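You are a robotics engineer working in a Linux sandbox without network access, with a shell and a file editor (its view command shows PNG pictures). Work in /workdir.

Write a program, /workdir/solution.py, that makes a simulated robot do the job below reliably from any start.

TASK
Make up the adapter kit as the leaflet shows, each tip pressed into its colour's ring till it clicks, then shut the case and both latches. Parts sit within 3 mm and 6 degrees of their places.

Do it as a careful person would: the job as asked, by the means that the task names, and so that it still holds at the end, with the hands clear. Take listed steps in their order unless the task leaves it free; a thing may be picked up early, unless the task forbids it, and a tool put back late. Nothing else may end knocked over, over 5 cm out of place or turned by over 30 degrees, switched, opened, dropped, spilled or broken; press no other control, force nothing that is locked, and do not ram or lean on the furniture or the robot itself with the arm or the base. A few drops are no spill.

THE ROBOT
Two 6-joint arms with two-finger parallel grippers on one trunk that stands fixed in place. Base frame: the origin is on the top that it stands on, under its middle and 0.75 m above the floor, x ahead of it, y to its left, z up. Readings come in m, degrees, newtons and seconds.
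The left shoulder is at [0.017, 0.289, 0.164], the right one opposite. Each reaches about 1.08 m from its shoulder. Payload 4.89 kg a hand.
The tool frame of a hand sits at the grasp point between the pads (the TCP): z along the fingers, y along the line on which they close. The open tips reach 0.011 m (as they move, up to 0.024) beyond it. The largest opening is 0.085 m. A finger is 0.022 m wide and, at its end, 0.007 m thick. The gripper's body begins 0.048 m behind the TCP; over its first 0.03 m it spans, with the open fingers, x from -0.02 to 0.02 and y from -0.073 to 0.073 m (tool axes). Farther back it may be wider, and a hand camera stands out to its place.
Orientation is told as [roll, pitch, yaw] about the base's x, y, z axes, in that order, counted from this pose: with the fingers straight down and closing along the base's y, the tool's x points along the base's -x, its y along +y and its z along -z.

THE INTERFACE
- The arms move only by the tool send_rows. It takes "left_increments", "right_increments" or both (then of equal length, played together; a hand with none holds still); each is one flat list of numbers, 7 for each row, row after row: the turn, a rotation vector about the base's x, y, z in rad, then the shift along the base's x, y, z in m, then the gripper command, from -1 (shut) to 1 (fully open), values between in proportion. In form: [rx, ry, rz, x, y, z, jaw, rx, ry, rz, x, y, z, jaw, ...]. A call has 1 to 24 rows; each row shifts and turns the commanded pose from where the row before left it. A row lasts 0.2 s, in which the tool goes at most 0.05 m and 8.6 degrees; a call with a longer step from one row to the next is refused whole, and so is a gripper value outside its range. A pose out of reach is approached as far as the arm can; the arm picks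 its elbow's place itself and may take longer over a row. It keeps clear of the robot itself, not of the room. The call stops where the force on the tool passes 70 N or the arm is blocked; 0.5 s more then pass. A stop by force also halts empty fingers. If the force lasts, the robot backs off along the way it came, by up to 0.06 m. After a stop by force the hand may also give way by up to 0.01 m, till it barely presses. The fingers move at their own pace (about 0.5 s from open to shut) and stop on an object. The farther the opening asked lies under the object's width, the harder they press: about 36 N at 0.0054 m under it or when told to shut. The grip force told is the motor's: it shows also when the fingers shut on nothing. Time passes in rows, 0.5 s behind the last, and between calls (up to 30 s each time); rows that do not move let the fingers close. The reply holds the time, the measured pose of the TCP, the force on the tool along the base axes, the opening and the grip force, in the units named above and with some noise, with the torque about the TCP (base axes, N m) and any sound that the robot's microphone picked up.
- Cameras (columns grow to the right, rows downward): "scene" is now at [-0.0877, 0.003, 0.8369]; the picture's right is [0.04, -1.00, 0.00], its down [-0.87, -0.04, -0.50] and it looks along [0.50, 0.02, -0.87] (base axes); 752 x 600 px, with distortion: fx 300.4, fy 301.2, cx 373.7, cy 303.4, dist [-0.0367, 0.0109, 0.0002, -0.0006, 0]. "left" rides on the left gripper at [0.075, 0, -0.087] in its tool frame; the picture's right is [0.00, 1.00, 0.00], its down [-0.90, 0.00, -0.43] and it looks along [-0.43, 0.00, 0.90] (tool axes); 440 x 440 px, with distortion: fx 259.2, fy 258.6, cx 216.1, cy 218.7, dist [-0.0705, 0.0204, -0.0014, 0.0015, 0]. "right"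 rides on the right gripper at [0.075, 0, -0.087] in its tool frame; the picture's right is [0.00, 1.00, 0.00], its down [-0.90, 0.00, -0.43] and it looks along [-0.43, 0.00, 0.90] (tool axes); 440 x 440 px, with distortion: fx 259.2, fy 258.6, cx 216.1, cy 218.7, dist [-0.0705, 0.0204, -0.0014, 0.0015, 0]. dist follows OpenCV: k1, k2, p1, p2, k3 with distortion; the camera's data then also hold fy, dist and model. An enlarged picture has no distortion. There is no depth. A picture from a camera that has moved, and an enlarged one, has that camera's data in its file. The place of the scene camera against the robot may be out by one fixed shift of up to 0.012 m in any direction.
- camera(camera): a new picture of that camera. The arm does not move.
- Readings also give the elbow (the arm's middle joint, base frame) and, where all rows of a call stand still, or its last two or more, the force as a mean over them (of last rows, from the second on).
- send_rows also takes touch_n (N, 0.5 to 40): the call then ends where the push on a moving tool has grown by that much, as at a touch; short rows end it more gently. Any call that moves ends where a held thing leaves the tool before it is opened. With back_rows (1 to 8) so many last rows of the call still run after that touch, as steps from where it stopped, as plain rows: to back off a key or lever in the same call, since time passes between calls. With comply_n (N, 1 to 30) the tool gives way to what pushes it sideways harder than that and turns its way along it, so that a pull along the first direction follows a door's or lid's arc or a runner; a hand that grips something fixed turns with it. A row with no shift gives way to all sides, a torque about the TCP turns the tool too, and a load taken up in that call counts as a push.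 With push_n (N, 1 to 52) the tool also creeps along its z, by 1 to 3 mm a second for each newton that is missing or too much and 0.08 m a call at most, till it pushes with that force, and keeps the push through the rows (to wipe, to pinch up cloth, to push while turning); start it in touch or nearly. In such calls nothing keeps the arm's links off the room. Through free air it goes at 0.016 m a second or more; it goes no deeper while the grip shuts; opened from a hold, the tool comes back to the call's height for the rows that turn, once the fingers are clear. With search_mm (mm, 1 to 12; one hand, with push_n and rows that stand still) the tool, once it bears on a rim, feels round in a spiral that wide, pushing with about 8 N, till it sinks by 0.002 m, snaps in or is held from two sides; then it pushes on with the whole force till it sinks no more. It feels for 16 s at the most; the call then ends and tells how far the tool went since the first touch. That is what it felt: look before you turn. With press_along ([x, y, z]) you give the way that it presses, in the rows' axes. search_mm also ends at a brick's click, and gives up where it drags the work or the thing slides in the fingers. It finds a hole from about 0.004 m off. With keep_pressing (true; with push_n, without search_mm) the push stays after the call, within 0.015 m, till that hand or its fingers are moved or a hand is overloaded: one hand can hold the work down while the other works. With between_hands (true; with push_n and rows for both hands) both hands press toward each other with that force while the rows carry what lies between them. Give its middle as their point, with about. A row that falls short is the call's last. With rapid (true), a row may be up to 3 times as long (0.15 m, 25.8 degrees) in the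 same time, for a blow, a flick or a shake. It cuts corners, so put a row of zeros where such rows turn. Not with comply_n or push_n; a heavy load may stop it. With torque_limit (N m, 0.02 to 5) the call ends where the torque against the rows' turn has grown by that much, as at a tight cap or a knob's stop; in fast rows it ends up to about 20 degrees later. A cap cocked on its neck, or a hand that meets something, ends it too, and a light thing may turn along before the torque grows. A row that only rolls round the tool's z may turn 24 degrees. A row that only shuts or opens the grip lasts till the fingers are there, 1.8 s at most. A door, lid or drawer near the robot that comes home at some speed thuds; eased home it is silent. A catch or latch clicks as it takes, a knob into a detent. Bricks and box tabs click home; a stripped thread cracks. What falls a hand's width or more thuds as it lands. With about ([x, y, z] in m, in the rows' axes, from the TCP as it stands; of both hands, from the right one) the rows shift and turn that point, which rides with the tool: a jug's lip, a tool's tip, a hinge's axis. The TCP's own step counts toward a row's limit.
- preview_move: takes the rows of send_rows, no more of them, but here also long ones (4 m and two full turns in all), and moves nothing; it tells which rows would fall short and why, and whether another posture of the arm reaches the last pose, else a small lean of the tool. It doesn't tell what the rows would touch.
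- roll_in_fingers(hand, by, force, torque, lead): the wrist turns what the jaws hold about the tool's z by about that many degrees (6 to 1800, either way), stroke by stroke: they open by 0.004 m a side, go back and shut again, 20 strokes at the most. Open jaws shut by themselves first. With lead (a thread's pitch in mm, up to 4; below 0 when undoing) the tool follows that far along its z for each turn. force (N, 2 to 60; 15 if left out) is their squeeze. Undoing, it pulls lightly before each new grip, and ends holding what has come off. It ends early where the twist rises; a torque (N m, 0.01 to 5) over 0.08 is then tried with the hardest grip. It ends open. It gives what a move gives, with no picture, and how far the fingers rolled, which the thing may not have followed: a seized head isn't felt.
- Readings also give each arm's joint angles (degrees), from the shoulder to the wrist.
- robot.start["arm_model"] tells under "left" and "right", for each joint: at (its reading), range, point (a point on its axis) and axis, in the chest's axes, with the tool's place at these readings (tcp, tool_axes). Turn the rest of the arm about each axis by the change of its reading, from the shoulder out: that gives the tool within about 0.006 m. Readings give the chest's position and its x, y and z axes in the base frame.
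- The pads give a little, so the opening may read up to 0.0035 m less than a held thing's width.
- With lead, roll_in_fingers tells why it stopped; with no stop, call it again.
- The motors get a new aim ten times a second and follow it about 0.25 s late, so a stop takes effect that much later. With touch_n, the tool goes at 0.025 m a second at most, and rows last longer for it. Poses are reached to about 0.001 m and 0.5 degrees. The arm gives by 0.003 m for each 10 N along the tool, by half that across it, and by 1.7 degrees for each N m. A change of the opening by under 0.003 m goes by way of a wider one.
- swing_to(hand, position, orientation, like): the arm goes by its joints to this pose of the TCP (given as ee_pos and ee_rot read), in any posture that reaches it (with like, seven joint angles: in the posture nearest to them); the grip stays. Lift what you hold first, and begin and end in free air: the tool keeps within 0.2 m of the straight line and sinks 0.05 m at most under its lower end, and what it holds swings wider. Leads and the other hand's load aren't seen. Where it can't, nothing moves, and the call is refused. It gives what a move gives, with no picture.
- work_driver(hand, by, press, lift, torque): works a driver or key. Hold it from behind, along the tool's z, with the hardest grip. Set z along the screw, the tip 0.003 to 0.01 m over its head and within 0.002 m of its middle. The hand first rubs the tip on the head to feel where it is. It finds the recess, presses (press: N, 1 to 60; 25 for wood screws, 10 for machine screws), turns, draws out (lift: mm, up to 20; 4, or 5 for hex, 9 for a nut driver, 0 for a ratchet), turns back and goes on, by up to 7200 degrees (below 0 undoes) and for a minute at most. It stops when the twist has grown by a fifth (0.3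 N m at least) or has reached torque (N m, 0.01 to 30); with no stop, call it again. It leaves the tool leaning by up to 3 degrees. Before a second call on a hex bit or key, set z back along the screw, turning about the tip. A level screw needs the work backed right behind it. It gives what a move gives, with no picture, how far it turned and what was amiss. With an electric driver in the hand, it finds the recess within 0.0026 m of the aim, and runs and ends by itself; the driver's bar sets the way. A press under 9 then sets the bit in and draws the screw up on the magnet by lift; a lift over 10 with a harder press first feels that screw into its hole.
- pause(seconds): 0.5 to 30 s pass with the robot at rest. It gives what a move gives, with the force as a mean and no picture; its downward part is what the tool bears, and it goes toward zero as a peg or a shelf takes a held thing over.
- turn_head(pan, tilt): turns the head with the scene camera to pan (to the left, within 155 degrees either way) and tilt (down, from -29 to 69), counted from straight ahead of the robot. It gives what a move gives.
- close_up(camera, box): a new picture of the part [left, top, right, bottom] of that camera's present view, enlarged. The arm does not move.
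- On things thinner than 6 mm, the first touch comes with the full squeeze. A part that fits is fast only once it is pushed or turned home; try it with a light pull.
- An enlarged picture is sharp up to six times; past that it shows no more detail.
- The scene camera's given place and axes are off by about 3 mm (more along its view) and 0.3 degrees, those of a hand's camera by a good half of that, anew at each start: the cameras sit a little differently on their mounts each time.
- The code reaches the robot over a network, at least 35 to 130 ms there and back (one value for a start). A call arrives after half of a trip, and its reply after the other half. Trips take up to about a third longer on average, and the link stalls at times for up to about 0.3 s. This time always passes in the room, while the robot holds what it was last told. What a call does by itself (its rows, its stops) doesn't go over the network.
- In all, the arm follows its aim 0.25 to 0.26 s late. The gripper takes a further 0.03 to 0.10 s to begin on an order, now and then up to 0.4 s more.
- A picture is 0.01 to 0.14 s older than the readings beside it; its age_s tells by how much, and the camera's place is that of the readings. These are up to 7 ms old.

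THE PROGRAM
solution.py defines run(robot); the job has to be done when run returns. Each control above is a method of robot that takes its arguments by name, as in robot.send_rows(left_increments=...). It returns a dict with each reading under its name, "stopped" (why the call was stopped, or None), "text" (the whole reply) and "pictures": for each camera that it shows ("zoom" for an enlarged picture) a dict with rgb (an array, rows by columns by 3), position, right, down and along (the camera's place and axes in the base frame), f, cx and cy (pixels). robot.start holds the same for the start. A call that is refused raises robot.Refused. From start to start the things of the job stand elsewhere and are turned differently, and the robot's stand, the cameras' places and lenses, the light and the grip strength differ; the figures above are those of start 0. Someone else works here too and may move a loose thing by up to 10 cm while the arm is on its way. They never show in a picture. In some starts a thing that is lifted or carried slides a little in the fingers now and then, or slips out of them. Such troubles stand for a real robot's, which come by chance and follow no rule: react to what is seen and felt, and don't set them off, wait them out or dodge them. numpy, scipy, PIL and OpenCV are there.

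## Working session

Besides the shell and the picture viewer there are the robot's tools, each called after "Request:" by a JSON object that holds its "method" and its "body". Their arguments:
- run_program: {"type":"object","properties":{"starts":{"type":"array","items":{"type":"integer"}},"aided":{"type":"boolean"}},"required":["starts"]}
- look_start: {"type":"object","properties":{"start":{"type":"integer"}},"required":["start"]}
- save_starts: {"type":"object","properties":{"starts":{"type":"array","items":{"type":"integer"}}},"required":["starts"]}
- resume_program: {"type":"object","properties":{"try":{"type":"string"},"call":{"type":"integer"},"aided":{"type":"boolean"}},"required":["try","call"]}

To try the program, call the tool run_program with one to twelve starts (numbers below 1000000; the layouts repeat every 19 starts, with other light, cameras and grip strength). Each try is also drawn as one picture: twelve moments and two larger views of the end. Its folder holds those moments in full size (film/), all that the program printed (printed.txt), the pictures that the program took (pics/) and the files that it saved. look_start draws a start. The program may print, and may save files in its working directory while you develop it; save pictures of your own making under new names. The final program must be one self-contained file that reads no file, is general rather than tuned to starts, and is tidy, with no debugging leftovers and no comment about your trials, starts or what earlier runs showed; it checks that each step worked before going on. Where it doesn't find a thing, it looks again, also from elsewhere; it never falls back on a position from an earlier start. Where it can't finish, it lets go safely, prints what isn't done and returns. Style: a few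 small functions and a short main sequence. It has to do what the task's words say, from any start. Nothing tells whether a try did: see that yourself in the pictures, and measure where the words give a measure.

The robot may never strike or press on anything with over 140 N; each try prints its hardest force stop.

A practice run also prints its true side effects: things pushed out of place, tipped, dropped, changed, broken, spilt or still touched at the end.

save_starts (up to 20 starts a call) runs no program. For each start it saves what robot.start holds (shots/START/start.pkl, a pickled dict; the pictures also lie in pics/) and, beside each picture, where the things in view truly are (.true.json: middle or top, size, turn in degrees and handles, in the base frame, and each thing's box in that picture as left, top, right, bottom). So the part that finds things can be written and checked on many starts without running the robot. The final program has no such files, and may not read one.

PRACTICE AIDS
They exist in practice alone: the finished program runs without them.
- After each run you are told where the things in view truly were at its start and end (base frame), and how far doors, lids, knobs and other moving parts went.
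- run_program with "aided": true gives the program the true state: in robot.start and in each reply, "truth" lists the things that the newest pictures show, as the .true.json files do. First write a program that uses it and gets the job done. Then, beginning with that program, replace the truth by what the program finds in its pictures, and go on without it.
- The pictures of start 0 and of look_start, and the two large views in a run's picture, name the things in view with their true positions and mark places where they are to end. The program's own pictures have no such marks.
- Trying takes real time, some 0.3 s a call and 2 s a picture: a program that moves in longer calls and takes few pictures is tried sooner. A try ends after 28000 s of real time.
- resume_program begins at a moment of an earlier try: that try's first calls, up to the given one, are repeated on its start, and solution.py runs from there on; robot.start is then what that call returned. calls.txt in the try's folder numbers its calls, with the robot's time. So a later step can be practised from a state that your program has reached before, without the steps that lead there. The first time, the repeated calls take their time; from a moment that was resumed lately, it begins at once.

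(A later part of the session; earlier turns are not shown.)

View /workdir/runs/034_start47/film.png

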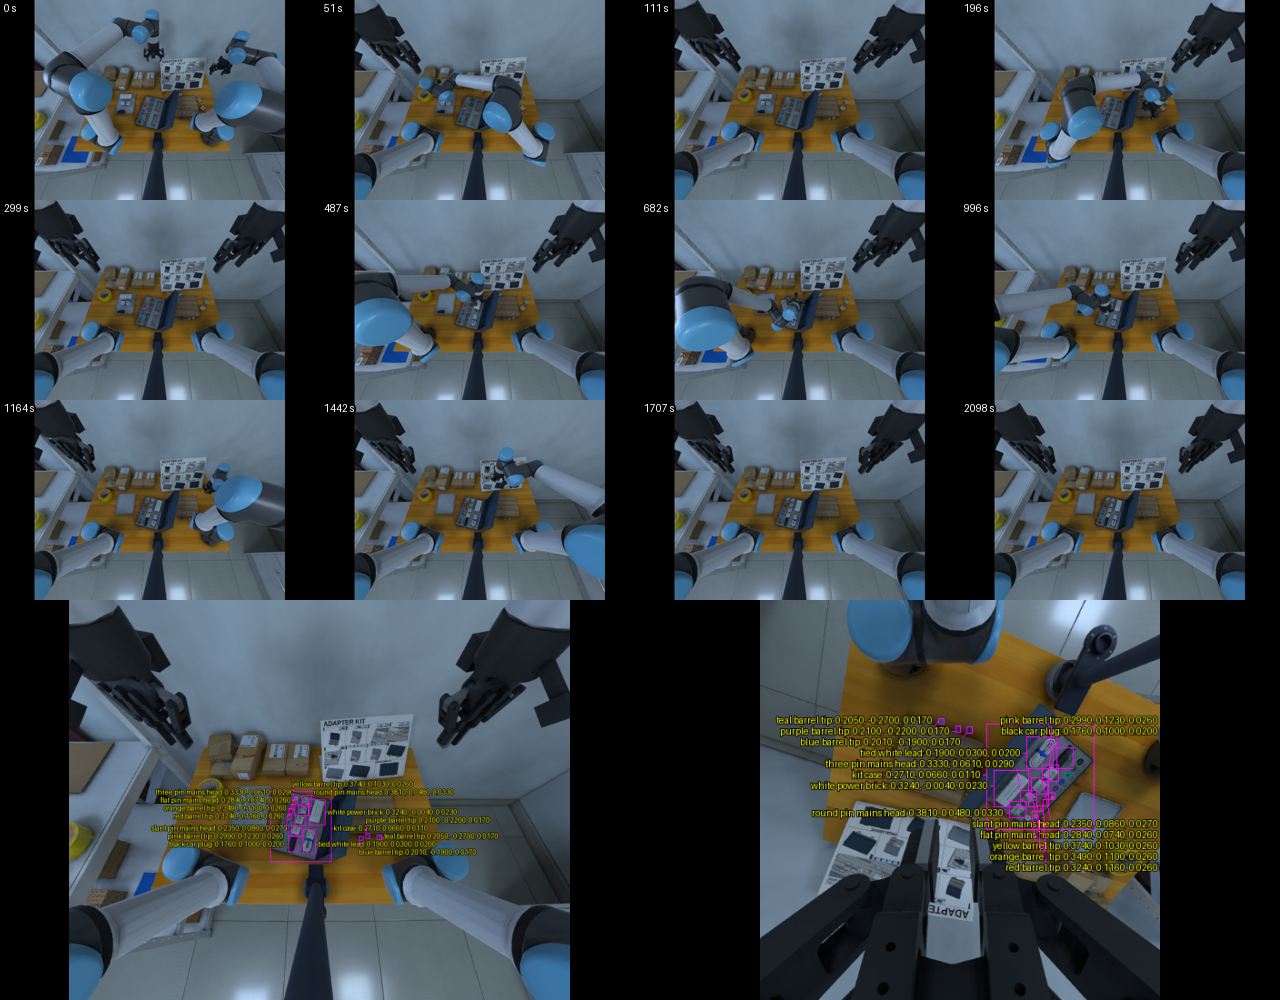

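```bash
cd /workdir/runs/034_start47; awk '$1>=208 && $1<=232' log.txt | cut -c1-200; echo ...; awk '$1>=440' log.txt | grep -v "^ *[0-9]* *[0-9]* *\(play\|carry\|lower\|put_back\|in_hand\|choose\|move_part\|inspect\|press_in\)" | cut -c1-180 | sed -n 1,175p
```

```text
 208  483 take (_,brick,Plan(left 0.4+0.6+2.0 p0 w46 o60)) -> None 
 209  487 carry (left,brick,[42.244, 9.521, 117.9, 127.422, 90.0, 27.462]) -> None 
 210  487     fit line_up case [-0.9, -0.2, -0.0] [0.0, 0.0, -0.3] [0.89] truth-belief [-1.6, 0.9] yaw 165.0/165.2
 214  492     fit measure_case case [-0.2, -0.3, -0.0] [-0.0, -0.0, -0.3] [0.38, 0.46] truth-belief [-1.0, 0.7] yaw 165.0/165.4
 221  495 look_over (_) -> None 3s
 225  506     fit measure_case case [-0.3, -0.0, 0.0] [-0.0, -0.0, -0.2] [0.32, 0.4] truth-belief [-1.0, 0.8] yaw 165.0/165.1
 232  509 look_over (_) -> None 4s
 232  509 measure_case (_) TROUBLE the case is not to be seen
 232  509 seat_part (_,left,brick,_) TROUBLE the case is not to be seen
 232  509 move_part (_,(brick)) TROUBLE the case is not to be seen
...
 442  879 take (_,AU,Plan(left 3.1+1.1+1.7 p20 w34 o48)) -> None 
 443  880     send_rows {} stopped: stopped in row 1 (left hand): the held thing left the tool []
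 445  890 seat_part (_,left,AU,_) TROUBLE the AU has slipped out of the fingers
 452  896 look_over (_) -> None 3s
 456  906 recognise .. -> ((0.692,AU,[341.2 -192.7 26.2 y50 t0],..),0.183) 5s
 461  921 recognise .. -> ((0.788,AU,[341.0 -192.8 26.2 y50 t0],..),0.293) 
 461  921     found AU 0.79 truth-belief [-0.0, -0.2, 0.6] tilt 0/0 yaw 50.0/50
 461  921     found AU 0.79 truth-belief [-0.0, -0.2, 0.6] tilt 0/0 yaw 50.0/50
 461  921 survey (_,(AU)) -> None 
 461  921 find_again (_,(AU)) -> None 12s
 461  921 next_move (_,(AU)) -> (AU,Plan(left 2.4+1.1+1.7 p20 w34 o48),True) 
 464  933     fit shows AU [0.1, 0.1, -0.0] [-0.0, -0.0, 0.1] [0.78] truth-belief [-0.0, -0.2, 0.6] tilt 0/0 yaw 50.0/50
 464  933     rate AU 0.73
 468  939 take (_,AU,Plan(left 2.4+1.1+1.7 p20 w34 o48)) -> None 
 470  949     send_rows {} stopped: stopped in row 16 (left hand): the held thing left the tool ['heard: thud']
 471  951 seat_part (_,left,AU,_) TROUBLE the AU has slipped out of the fingers
 478  957 look_over (_) -> None 3s
 482  968 recognise .. -> ((0.598,AU,[289.4 130.6 29.5 y-163 t0],..),0.132) 7s
 486  981 recognise .. -> ((0.72,AU,[288.9 130.7 29.5 y-163 t0],..),0.244) 
 486  981     found AU 0.72 truth-belief [0.1, 0.3, 0.3] tilt 0/0 yaw -163.0/-163
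 486  981     found AU 0.72 truth-belief [0.1, 0.3, 0.3] tilt 0/0 yaw -163.0/-163
 486  981 survey (_,(AU)) -> None 
 486  981 find_again (_,(AU)) -> None 14s
 486  981 next_move (_,(AU)) -> (AU,Plan(left 1.1+0.8+1.5 p0 w34 o48),True) 
 488  988     fit shows AU [-0.1, 0.1, -0.0] [-0.0, 0.0, 0.2] [0.71] truth-belief [0.1, 0.3, 0.3] tilt 0/0 yaw -163.0/-163
 488  988     rate AU 0.71
 492  994 take (_,AU,Plan(left 1.1+0.8+1.5 p0 w34 o48)) -> None 
 494  996     fit line_up case [-0.4, -0.1, 0.0] [0.0, -0.0, 0.1] [0.82] truth-belief [-0.2, 0.8] yaw 165.0/164.9
 494  996     hand AU [0.0, 0.0, 0.0] truth-belief [0.1, 0.3, 0.1] tilt 0/0 yaw 165.0/165
 496  999     send_rows {'touch_n': 6} stopped: stopped in row 10 (left hand): the force on the tool changed by as much as was asked []
 497 1005     send_rows {'push_n': 10, 'search_mm': 3, 'press_along': [0, 0, -1]} stopped: stopped in row 1 (left hand): it sank and bears again, or is held from two sides []
 500 1008     fit shows AU [-0.7, 0.0, 4.0] [1.2, 0.5, 0.2] [0.69] truth-belief [-3.9, 0.0, 0.4] tilt 0/0 yaw 165.0/165
 500 1008     rate AU 0.61
 504 1012     fit measure_case case [-0.1, -0.1, 0.0] [-0.0, 0.0, 0.0] [0.82, 0.85] truth-belief [-0.3, 0.5] yaw 165.0/165.2
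 504 1012 measure_case (_) -> None 
 508 1016 recognise .. -> ((0.787,AU,[235.2 86.9 18.5 y165 t0],..),0.219) 
 508 1016     found AU 0.79 truth-belief [-0.2, 0.1, 0.3] tilt 0/0 yaw 165.0/165
 508 1016 seat_part (_,left,AU,_) -> None 
 508 1016 pack (_,(US,AU)) -> None 40s
 508 1016 next_move (_,(car plug)) -> (car plug,Plan(right 1.2+0.8+1.8 p0 w23 o37),True) 
 512 1030     fit shows car plug [0.0, -0.2, -0.0] [-0.0, -0.0, 0.1] [0.75] truth-belief [-0.2, -0.3, 0.5] tilt 0/0 yaw 93.0/92
 512 1030     rate car plug 0.68
 516 1037 take (_,car plug,Plan(right 1.2+0.8+1.8 p0 w23 o37)) -> None 
 518 1040     fit line_up case [0.1, 0.1, 0.0] [-0.0, -0.0, -0.2] [0.77] truth-belief [-0.3, 0.7] yaw 165.0/165.3
 518 1040     hand car plug [0.0, 0.0, 0.0] truth-belief [0.9, -0.2, 0.3] tilt 0/0 yaw 165.0/165
 520 1044     send_rows {'touch_n': 6} stopped: stopped in row 12 (right hand): the force on the tool changed by as much as was asked []
 521 1050     send_rows {'push_n': 10, 'search_mm': 3, 'press_along': [0, 0, -1]} stopped: stopped in row 1 (right hand): it sank and bears again, or is held from two sides []
 524 1052     fit shows car plug [-0.4, -0.5, 1.1] [0.9, -0.3, -0.1] [0.5] truth-belief [-1.1, -2.4, 0.3] tilt 0/0 yaw 165.0/165
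 524 1052     rate car plug 0.53
 524 1052 seat_part (_,right,car plug,_) -> None 
 524 1052 pack (_,(car plug)) -> None 
 524 1052 next_move (_,..) -> (pink,Plan(left 0.7+1.3+2.0 p10 w12 o17),True) 
 527 1063     fit shows pink [0.4, -0.5, 0.0] [0.0, -0.0, 0.7] [0.48] truth-belief [-0.5, 0.2, 0.5] tilt 0/0 yaw 131.0/-2
 527 1063     rate pink 0.47
 531 1070 take (_,pink,Plan(left 0.7+1.3+2.0 p10 w12 o17)) -> None 
 534 1076     fit line_up case [0.0, -1.6, 0.0] [-0.0, 0.0, 0.3] [0.84] truth-belief [-0.3, -0.3] yaw 166.0/165.3
 538 1080     fit measure_case case [0.1, -0.1, -0.0] [0.0, 0.0, -0.0] [0.84, 0.79] truth-belief [-0.3, 1.1] yaw 166.0/165.5
 538 1080 measure_case (_) -> None 
 540 1083     hand pink [0.6, 0.1, -2.2] truth-belief [0.0, 0.1, -0.5] tilt 0/0 yaw 177.0/-105
 542 1088     send_rows {'touch_n': 10} stopped: stopped in row 16 (left hand): the force on the tool changed by as much as was asked ['heard: snap']
 545 1090     fit shows pink [-0.4, 0.2, 1.0] [0.8, -0.2, 0.0] [0.54] truth-belief [-0.4, 0.4, 0.7] tilt 0/0 yaw 177.0/-104
 545 1090     rate pink 0.44
 545 1090 seat_part (_,left,pink,_) -> None 
 545 1090 next_move (_,(red,orange,yellow,white)) -> (red,Plan(left 0.7+1.1+2.4 p20 w12 o26),True) 
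 547 1097     fit shows red [-0.1, 0.1, 0.0] [-0.0, 0.0, 0.0] [0.68] truth-belief [-0.2, -0.1, 0.5] tilt 0/0 yaw 119.0/2
 547 1097     rate red 0.56
 551 1103 take (_,red,Plan(left 0.7+1.1+2.4 p20 w12 o26)) -> None 
 553 1105     fit line_up case [-0.5, 0.2, 0.0] [-0.0, -0.0, 0.2] [0.79] truth-belief [-0.3, 0.1] yaw 166.0/165.5
 553 1105     hand red [0.0, 0.0, 0.0] truth-belief [-0.2, -0.2, -0.4] tilt 1/0 yaw 103.0/-15
 555 1110     send_rows {'touch_n': 10} stopped: stopped in row 16 (left hand): the force on the tool changed by as much as was asked ['heard: snap']
 558 1112     fit shows red [-0.2, 0.4, 0.7] [0.7, 1.0, -0.0] [0.63] truth-belief [-0.6, -0.1, 0.7] tilt 1/0 yaw 102.0/-14
 558 1112     rate red 0.5
 558 1112 seat_part (_,left,red,_) -> None 
 558 1112 next_move (_,(orange,yellow,white)) -> (orange,Plan(left 1.1+1.8+1.0 p0 w12 o26),True) 10s
 560 1126     fit shows orange [0.6, -0.2, 0.0] [0.0, 0.0, 1.8] [0.62] truth-belief [0.0, -0.6, 0.5] tilt 0/0 yaw 118.0/-164
 560 1126     rate orange 0.5
 564 1133 take (_,orange,Plan(left 1.1+1.8+1.0 p0 w12 o26)) -> None 
 566 1135     fit line_up case [-0.3, 0.2, 0.0] [-0.0, 0.0, 0.1] [0.83] truth-belief [-0.3, 0.1] yaw 166.0/165.5
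 566 1135     hand orange [0.0, 0.0, 0.0] truth-belief [0.2, -0.5, 0.4] tilt 0/0 yaw 102.0/-30
 568 1140     send_rows {'touch_n': 10} stopped: stopped in row 16 (left hand): the force on the tool changed by as much as was asked ['heard: snap']
 571 1142     fit shows orange [-0.3, 0.1, 2.0] [1.1, 1.7, -0.0] [0.72] truth-belief [-0.8, -0.6, 0.7] tilt 2/0 yaw 100.0/-29
 571 1142     rate orange 0.57
 571 1142 seat_part (_,left,orange,_) -> None 
 571 1142 next_move (_,(yellow,white)) -> (yellow,Plan(right 0.6+0.6+2.3 p0 w12 o26),True) 7s
 574 1158     fit shows yellow [-0.0, 0.3, 0.0] [-0.0, 0.0, -0.4] [0.47] truth-belief [0.3, 0.1, 0.5] tilt 0/0 yaw -159.0/154
 574 1158     rate yellow 0.43
 578 1164 take (_,yellow,Plan(right 0.6+0.6+2.3 p0 w12 o26)) -> None 
 579 1168     send_rows {} stopped: stopped in row 14 (right hand): the held thing left the tool ['heard: thud']
 580 1173     send_rows {} stopped: None ['heard: thud, thud']
 580 1173 seat_part (_,right,yellow,_) TROUBLE the yellow has slipped out of the fingers
 587 1177 look_over (_) -> None 3s
 591 1190 recognise .. -> ((0.004,yellow,[519.2 -284.6 8.6 y9 t90],..),0.0) 
 595 1200 recognise .. -> ((0.616,yellow,[512.6 -373.9 6.0 y-43 t90],..),0.257) 
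 595 1200     found yellow 0.62 truth-belief [-0.1, 0.3, 0.0] tilt 90/90 yaw -43.0/-43
 595 1200 survey (_,(yellow,white)) -> None 
 595 1200 find_again (_,(yellow,white)) -> None 8s
 595 1200 next_move (_,(yellow,white)) -> (yellow,Plan(right 5.9+4.0+1.9 p30 w12 o26),True) 
 597 1207     fit shows yellow [0.0, -0.1, 0.0] [0.0, 0.0, -1.5] [0.48] truth-belief [-0.1, 0.3, 0.0] tilt 90/90 yaw -43.0/-43
 597 1207     rate yellow 0.47
 601 1213 take (_,yellow,Plan(right 5.9+4.0+1.9 p30 w12 o26)) -> None 
 604 1223     fit line_up case [-0.9, 0.8, 0.0] [-0.0, -0.0, -0.1] [0.72] truth-belief [-0.3, 0.1] yaw 166.0/165.5
 604 1223     hand yellow [0.0, 0.0, 0.0] truth-belief [0.2, -0.8, 0.3] tilt 0/0 yaw 95.0/-14
 606 1228     send_rows {'touch_n': 10} stopped: None ['heard: snap']
 609 1231     fit shows yellow [0.0, 0.6, -0.1] [0.5, 0.1, 0.0] [0.6] truth-belief [-0.9, -0.1, 0.7] tilt 1/0 yaw 95.0/-14
 609 1231     rate yellow 0.43
 609 1231 seat_part (_,right,yellow,_) -> None 
 609 1231 next_move (_,(white)) -> (white,Plan(right 5.0+4.7+1.2 p60 w12 o20),False) 13s
 609 1231 tip_lid (_,(white),_) -> False 
 612 1252     fit shows white [0.5, -0.9, -0.0] [0.0, -0.0, -0.4] [0.02] truth-belief [145.6, -545.4, -750.0] tilt 90/90 yaw 95.0/0
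 612 1252     rate white 0.0
 616 1260 recognise .. -> ((0.0,white,[455.5 -369.6 5.2 y-132 t91],..),0.0) 
 616 1260 take (_,white,Plan(right 5.0+4.7+1.2 p60 w12 o20)) TROUBLE the white has moved
 623 1265 look_over (_) -> None 4s
 627 1280 recognise .. -> ((0.0,white,[453.5 -369.4 27.2 y1 t9],..),0.0) 
 633 1298 recognise .. -> ((0.006,white,[358.5 304.6 25.5 y5 t0],..),0.002) 
 637 1306 recognise .. -> ((0.281,white,[475.5 517.5 22.4 y83 t25],..),0.159) 
 639 1311 recognise .. -> ((0.284,white,[476.8 524.3 11.7 y80 t151],..),0.026) 3s
 641 1319 recognise .. -> ((0.264,white,[476.5 524.5 11.5 y69 t152],..),0.032) 5s
 656 1351 recognise .. -> ((0.234,white,[518.9 -200.5 17.1 y112 t37],..),0.04) 
 658 1359 recognise .. -> ((0.244,white,[519.1 -205.2 19.0 y150 t42],..),0.045) 4s
 664 1378 recognise .. -> ((0.317,white,[519.4 -209.4 17.6 y146 t41],..),0.042) 
 666 1383 recognise .. -> ((0.329,white,[520.5 -208.4 16.3 y154 t59],..),0.05) 4s
 668 1389 recognise .. -> ((0.307,white,[521.2 -209.5 14.7 y159 t61],..),0.039) 5s
 671 1405 recognise .. -> ((0.3,white,[521.2 -210.3 14.5 y166 t62],..),0.039) 7s
 678 1424 recognise .. -> ((0.296,white,[506.5 -139.3 16.5 y69 t147],..),0.051) 3s
 680 1431 recognise .. -> ((0.305,white,[510.8 -147.1 5.9 y6 t90],..),0.019) 4s
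 683 1443 recognise .. -> ((0.286,white,[510.9 -147.1 5.9 y6 t90],..),0.013) 6s
 685 1452 recognise .. -> ((0.27,white,[511.0 -148.5 5.9 y6 t90],..),0.033) 7s
 690 1472 recognise .. -> ((0.307,white,[347.9 70.9 37.2 y119 t29],..),0.035) 
 692 1477 recognise .. -> ((0.294,white,[348.2 58.8 30.9 y-89 t88],..),0.023) 4s
 695 1488 recognise .. -> ((0.299,white,[347.4 58.7 32.4 y137 t91],..),0.015) 6s
 697 1495 recognise .. -> ((0.297,white,[347.4 58.8 32.4 y165 t90],..),0.044) 7s
 701 1508 recognise .. -> ((0.257,white,[292.4 -28.7 36.4 y122 t99],..),0.042) 3s
 703 1515 recognise .. -> ((0.224,white,[293.4 -27.7 38.4 y131 t93],..),0.066) 4s
 721 1545 recognise .. -> ((0.0,white,[69.0 321.6 17.6 y121 t4],..),0.0) 
 747 1595 recognise .. -> ((0.207,white,[374.5 386.9 10.0 y-89 t90],..),0.015) 4s
 749 1602 recognise .. -> ((0.241,white,[376.5 386.8 10.0 y-119 t90],..),0.02) 6s
 753 1612 recognise .. -> ((0.206,white,[340.6 386.5 10.0 y89 t90],..),0.026) 4s
 755 1620 recognise .. -> ((0.174,white,[307.8 386.0 10.0 y-90 t90],..),0.029) 5s
 768 1658 recognise .. -> ((0.329,white,[503.6 -37.1 22.4 y-16 t35],..),0.114) 
 770 1665 recognise .. -> ((0.309,white,[496.3 -37.6 21.5 y1 t0],..),0.01) 5s
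 772 1674 recognise .. -> ((0.32,white,[496.3 -37.5 21.5 y2 t0],..),0.055) 6s
 776 1693 recognise .. -> ((0.286,white,[499.2 -45.7 5.9 y6 t90],..),0.006) 8s
 781 1716 recognise .. -> ((0.31,white,[496.0 -35.3 23.8 y3 t18],..),0.004) 3s
 784 1728 recognise .. -> ((0.279,white,[495.8 -36.0 21.5 y6 t0],..),0.015) 5s
 786 1739 recognise .. -> ((0.264,white,[499.1 -46.4 5.9 y6 t90],..),0.01) 6s
 805 1772 recognise .. -> ((0.372,white,[478.8 506.3 15.4 y89 t151],..),0.131) 
 807 1778 recognise .. -> ((0.336,white,[478.7 506.1 16.0 y79 t152],..),0.038) 4s
 809 1785 recognise .. -> ((0.311,white,[478.5 506.2 16.2 y75 t153],..),0.02) 5s
 811 1795 recognise .. -> ((0.279,white,[478.5 506.3 16.2 y40 t153],..),0.024) 6s
 815 1810 recognise .. -> ((0.305,white,[479.6 511.9 12.1 y-85 t149],..),0.008) 
 817 1816 recognise .. -> ((0.317,white,[472.8 507.1 21.1 y-119 t27],..),0.031) 4s
 819 1825 recognise .. -> ((0.313,white,[472.3 507.1 21.7 y-120 t26],..),0.04) 5s
 821 1834 recognise .. -> ((0.269,white,[472.4 506.9 21.6 y-126 t27],..),0.046) 6s
 844 1896 recognise .. -> ((0.273,white,[288.6 -15.7 51.8 y-148 t73],..),0.052) 
 846 1901 recognise .. -> ((0.266,white,[286.8 -15.4 51.7 y-155 t72],..),0.107) 4s
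 850 1911 recognise .. -> ((0.007,white,[330.1 303.6 25.5 y-1 t0],..),0.002) 
 850 1911 survey (_,(white)) -> None 216s
 854 1917 recognise .. -> ((0.328,white,[401.9 99.7 20.4 y-127 t29],..),0.084) 3s
 856 1924 recognise .. -> ((0.383,white,[401.8 99.8 20.7 y-125 t26],..),0.034) 4s
 858 1931 recognise .. -> ((0.376,white,[402.4 99.0 21.2 y-137 t23],..),0.03) 6s
 860 1939 recognise .. -> ((0.376,white,[402.5 98.9 21.3 y-125 t23],..),0.072) 8s
 860 1939     found white 0.38 truth-belief [195.9, -1019.9, -760.6] tilt 90/23 yaw 95.0/-125
 860 1939 find_again (_,(white)) -> None 245s
 860 1939 next_move (_,(white)) -> (white,Plan(left 2.2+3.0+0.9 p10 w12 o26),True) 
 863 1958     fit shows white [-2.7, -1.4, -0.0] [-0.0, -0.0, 0.1] [0.19] truth-belief [195.9, -1019.9, -760.6] tilt 90/23 yaw 95.0/-125
 863 1958     rate white 0.09
 867 1962 recognise .. -> ((0.316,white,[403.2 96.8 20.6 y150 t33],..),0.05) 3s
 869 1970 recognise .. -> ((0.354,white,[396.7 95.4 20.7 y66 t28],..),0.029) 5s
 871 1977 recognise .. -> ((0.314,white,[396.4 95.7 20.5 y56 t32],..),0.046) 7s
 874 1991 recognise .. -> ((0.37,white,[396.4 95.9 20.9 y52 t27],..),0.093) 8s
 874 1991     found white 0.37 truth-belief [205.7, -1015.0, -760.4] tilt 90/27 yaw 95.0/52
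 874 1991 take (_,white,Plan(left 2.2+3.0+0.9 p10 w12 o26)) TROUBLE the white has moved
 874 1991 next_move (_,(white)) -> (white,Plan(right 2.5+2.6+1.3 p30 w12 o20),True) 
 877 2010     fit shows white [-0.4, -0.3, -0.0] [0.0, -0.0, 0.9] [0.3] truth-belief [205.7, -1015.0, -760.4] tilt 90/27 yaw 95.0/52
```

```bash
cd /workdir/runs; for s in 28 35 20 41; do echo "=== $s"; grep -n -B9 "TROUBLE" 034_start$s/log.txt | grep -v "move_part\|put_back" | cut -d- -f2- | cut -c1-220; done
```

```text
=== 28
 354  835 choose (_,green) -> (None,False) 8s
 354  835 choose (_,black) -> (Plan(left 2.7+2.6+1.7 p45 w12 o17),True) 10s
 354  835 next_move (_,..) -> (black,Plan(left 2.7+2.6+1.7 p45 w12 o17),True) 18s
 357  863     fit shows black [0.6, -0.2, -0.0] [0.0, 0.0, -1.2] [0.67] 
 357  863     rate black 0.55
 359  867     play l 11 {'touch_n': 3} True miss [0.0, -0.4, 0.2] F [-0.6, 0.0, -0.4] open 0.0173
 359  867 lower (left,[289.2 -138.5 40.9 y-104 t135],3) -> 0.0 
 361  870 take (_,black,Plan(left 2.7+2.6+1.7 p45 w12 o17)) -> None 
 362  873     play l 56 {} False miss [-0.6, -335.2, 172.5] F [-0.2, 1.2, -0.7] open 0.0123
0.872, 128.638, 84.883, 74.802, -164.237]) TROUBLE the left arm was stopped on its way
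379: 362  873 seat_part (_,left,black,_) TROUBLE the left arm was stopped on its way
-
 373  920 choose (_,black) -> (Plan(left 4.5+3.3+2.3 p60 w12 o17),True) 13s
 373  920 next_move (_,..) -> (black,Plan(left 4.5+3.3+2.3 p60 w12 o17),True) 21s
 375  952     play l 26 {'touch_n': 8} True miss [0.1, 0.5, -0.2] F [0.7, -0.6, -0.5] open 0.0172
 376  952     fit shows black [0.3, -0.3, 0.0] [-0.0, 0.0, -0.2] [0.57] 
 376  952     rate black 0.53
 378  956     play l 11 {'touch_n': 3} True miss [0.0, 0.5, 0.3] F [0.4, 0.1, -0.4] open 0.0172
 378  956 lower (left,[287.9 -142.1 37.6 y75 t120],3) -> 0.0 
 380  958 take (_,black,Plan(left 4.5+3.3+2.3 p60 w12 o17)) -> None 
 381  970     play l 25 {'touch_n': 8} False miss [90.4, -301.4, 234.9] F [0.5, 0.4, -0.1] open 0.0121
403: 381  970 carry (left,black,[18.502, 10.142, 123.334, 74.974, 73.137, 10.079]) TROUBLE the left arm was stopped on its way
404: 381  970 seat_part (_,left,black,_) TROUBLE the left arm was stopped on its way
=== 35
 110  236 choose (_,brick) -> (Plan(left 7.8+2.2+0.8 p10 w45 o53),False) 6s
 110  236 next_move (_,(brick)) -> (brick,Plan(left 11.4+3.6+1.8 p48 w48 o56),False) 39s
 113  274     fit shows brick [-0.5, -0.4, 0.0] [0.0, 0.0, -0.0] [0.64] truth-belief [0.1, -0.4, -0.1] tilt 0/0 yaw -92.0/88
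 113  274     rate brick 0.68
 115  278     play l 11 {'touch_n': 3} True miss [-0.1, 0.4, -1.0] F [0.5, 0.4, -0.2] open 0.0566
 115  278 lower (left,[416.1 428.6 42.0 y88 t132],3) -> -0.001 
 122  285 recognise .. -> ((0.682,brick,[422.1 434.0 15.1 y88 t0],..),0.682) 
 122  285     found brick 0.68 truth-belief [0.9, -0.0, -0.1] tilt 0/0 yaw -92.0/88
 122  285 inspect (_,brick,[422.9 433.4 15.1 y88 t0]) -> (0.682,brick,[422.1 434.0 15.1 y88 t0],..) 
87: 122  285 take (_,brick,Plan(left 11.4+3.6+1.8 p48 w48 o56)) TROUBLE the fingers did not get hold of the brick
-
 238  523 choose (_,car plug) -> (Plan(left 11.2+2.8+1.9 p48 w23 o37),False) 5s
 238  523 next_move (_,(car plug)) -> (car plug,Plan(left 11.2+2.8+1.9 p48 w23 o37),False) 5s
 240  531     fit shows car plug [0.1, 0.4, -0.0] [-0.0, 0.0, -0.5] [0.5] truth-belief [0.5, 0.6, 0.5] tilt 0/0 yaw -90.0/-89
 240  531     rate car plug 0.55
 242  534     play l 11 {'touch_n': 3} True miss [-0.4, -0.3, -0.1] F [-1.5, -0.5, -0.8] open 0.0369
 242  534 lower (left,[214.0 383.2 37.4 y91 t132],3) -> -0.0 
 249  541 recognise .. -> ((0.67,car plug,[206.0 397.6 15.5 y-90 t0],..),0.661) 
 249  541     found car plug 0.67 truth-belief [0.0, 0.2, 0.5] tilt 0/0 yaw -90.0/-90
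 249  541 inspect (_,car plug,[206.5 397.2 15.5 y-89 t0]) -> (0.67,car plug,[206.0 397.6 15.5 y-90 t0],..) 
257: 249  541 take (_,car plug,Plan(left 11.2+2.8+1.9 p48 w23 o37)) TROUBLE the fingers did not get hold of the car plug
-
 334  692 next_move (_,(yellow,white)) -> (white,Plan(left 1.5+1.9+0.9 p90 w12 o26),False) 
 336  697     fit shows white [-0.1, 0.3, 0.0] [-0.0, 0.0, 0.4] [0.47] truth-belief [0.1, -0.6, 0.0] tilt 90/90 yaw -83.0/97
 336  697     rate white 0.51
 338  700     play l 11 {'touch_n': 3} False miss [-0.0, 0.0, 28.1] F [-0.5, 1.2, 0.9] open 0.0262
 338  700 lower (left,[151.1 -256.4 27.9 y7 t180],3) -> 0.028 
 340  701     play l 4 {} False miss [0.1, 0.2, -54.0] F [0.4, 0.5, -0.4] open 0.0262
 344  710 recognise .. -> ((0.576,white,[146.2 -257.0 6.0 y96 t90],..),0.263) 
 344  710     found white 0.58 truth-belief [-0.2, -0.5, 0.0] tilt 90/90 yaw -83.0/96
 344  710 inspect (_,white,[146.0 -257.0 6.0 y97 t90]) -> (0.576,white,[146.2 -257.0 6.0 y96 t90],..) 
388: 344  710 take (_,white,Plan(left 1.5+1.9+0.9 p90 w12 o26)) TROUBLE the fingers did not get hold of the white
=== 20
 381  756 choose (_,purple) -> (Plan(right 3.2+3.3+1.6 p30 w12 o26),True) 
 381  756 next_move (_,(blue,purple)) -> (purple,Plan(right 3.2+3.3+1.6 p30 w12 o26),True) 
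 384  767     fit shows purple [-0.5, 0.8, 0.0] [0.0, 0.0, 0.2] [0.62] truth-belief [-0.7, 0.2, 0.1] tilt 90/90 yaw -180.0/87
 384  767     rate purple 0.57
 386  770     play r 11 {'touch_n': 3} True miss [0.2, 0.1, -0.1] F [0.5, 0.6, -0.2] open 0.0261
 386  770 lower (right,[298.5 -119.2 39.4 y-89 t120],3) -> -0.0 
 393  777 recognise .. -> ((0.0,purple,[298.1 -139.8 23.1 y-91 t91],..),0.0) 
 393  777 inspect (_,purple,[298.7 -140.2 21.9 y87 t90]) -> None 
437: 393  777 take (_,purple,Plan(right 3.2+3.3+1.6 p30 w12 o26)) TROUBLE the fingers did not get hold of the purple
=== 41
  95  195 choose (_,lead) -> (Plan(left 0.6+0.8+1.7 p0 w33 o47),True) 
  95  195 next_move (_,(lead,brick)) -> (lead,Plan(left 0.6+0.8+1.7 p0 w33 o47),True) 
  98  203     fit shows lead [0.3, 0.2, 0.0] [0.0, -0.0, 0.1] [0.49] truth-belief [0.1, -0.0, 0.0] tilt 0/0 yaw -99.0/81
  98  203     rate lead 0.51
 100  207     play l 11 {'touch_n': 3} True miss [1.2, 0.6, -2.7] F [0.4, -0.6, 0.1] open 0.0471
 100  207 lower (left,[346.9 364.0 40.3 y-99 t180],3) -> -0.003 
 102  211     send_rows {} stopped: stopped in row 4 (left hand): the held thing left the tool []
 103  212 take (_,lead,Plan(left 0.6+0.8+1.7 p0 w33 o47)) -> None 
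7.333, 134.896, 127.563, 90.0, -67.722]) TROUBLE the lead has slipped out of the fingers
65: 103  212 seat_part (_,left,lead,_) TROUBLE the lead has slipped out of the fingers
-
 372  726 choose (_,purple) -> (Plan(left 0.8+0.7+1.1 p0 w12 o26),True) 4s
 372  726 next_move (_,(purple)) -> (purple,Plan(left 0.8+0.7+1.1 p0 w12 o26),True) 4s
 375  739     fit shows purple [-0.3, 1.8, 0.0] [0.0, 0.0, 0.3] [0.38] truth-belief [0.4, 1.4, 0.2] tilt 0/5 yaw 40.0/90
 375  739     rate purple 0.37
 379  744 recognise .. -> ((0.597,purple,[308.7 -290.0 27.5 y91 t1],..),0.189) 
 379  744     found purple 0.6 truth-belief [0.3, -0.1, 0.5] tilt 0/1 yaw 40.0/91
 379  744 inspect (_,purple,[308.6 -290.9 27.8 y90 t5]) -> (0.597,purple,[308.7 -290.0 27.5 y91 t1],..) 
438: 379  744 take (_,purple,Plan(left 0.8+0.7+1.1 p0 w12 o26)) TROUBLE the purple has moved
```

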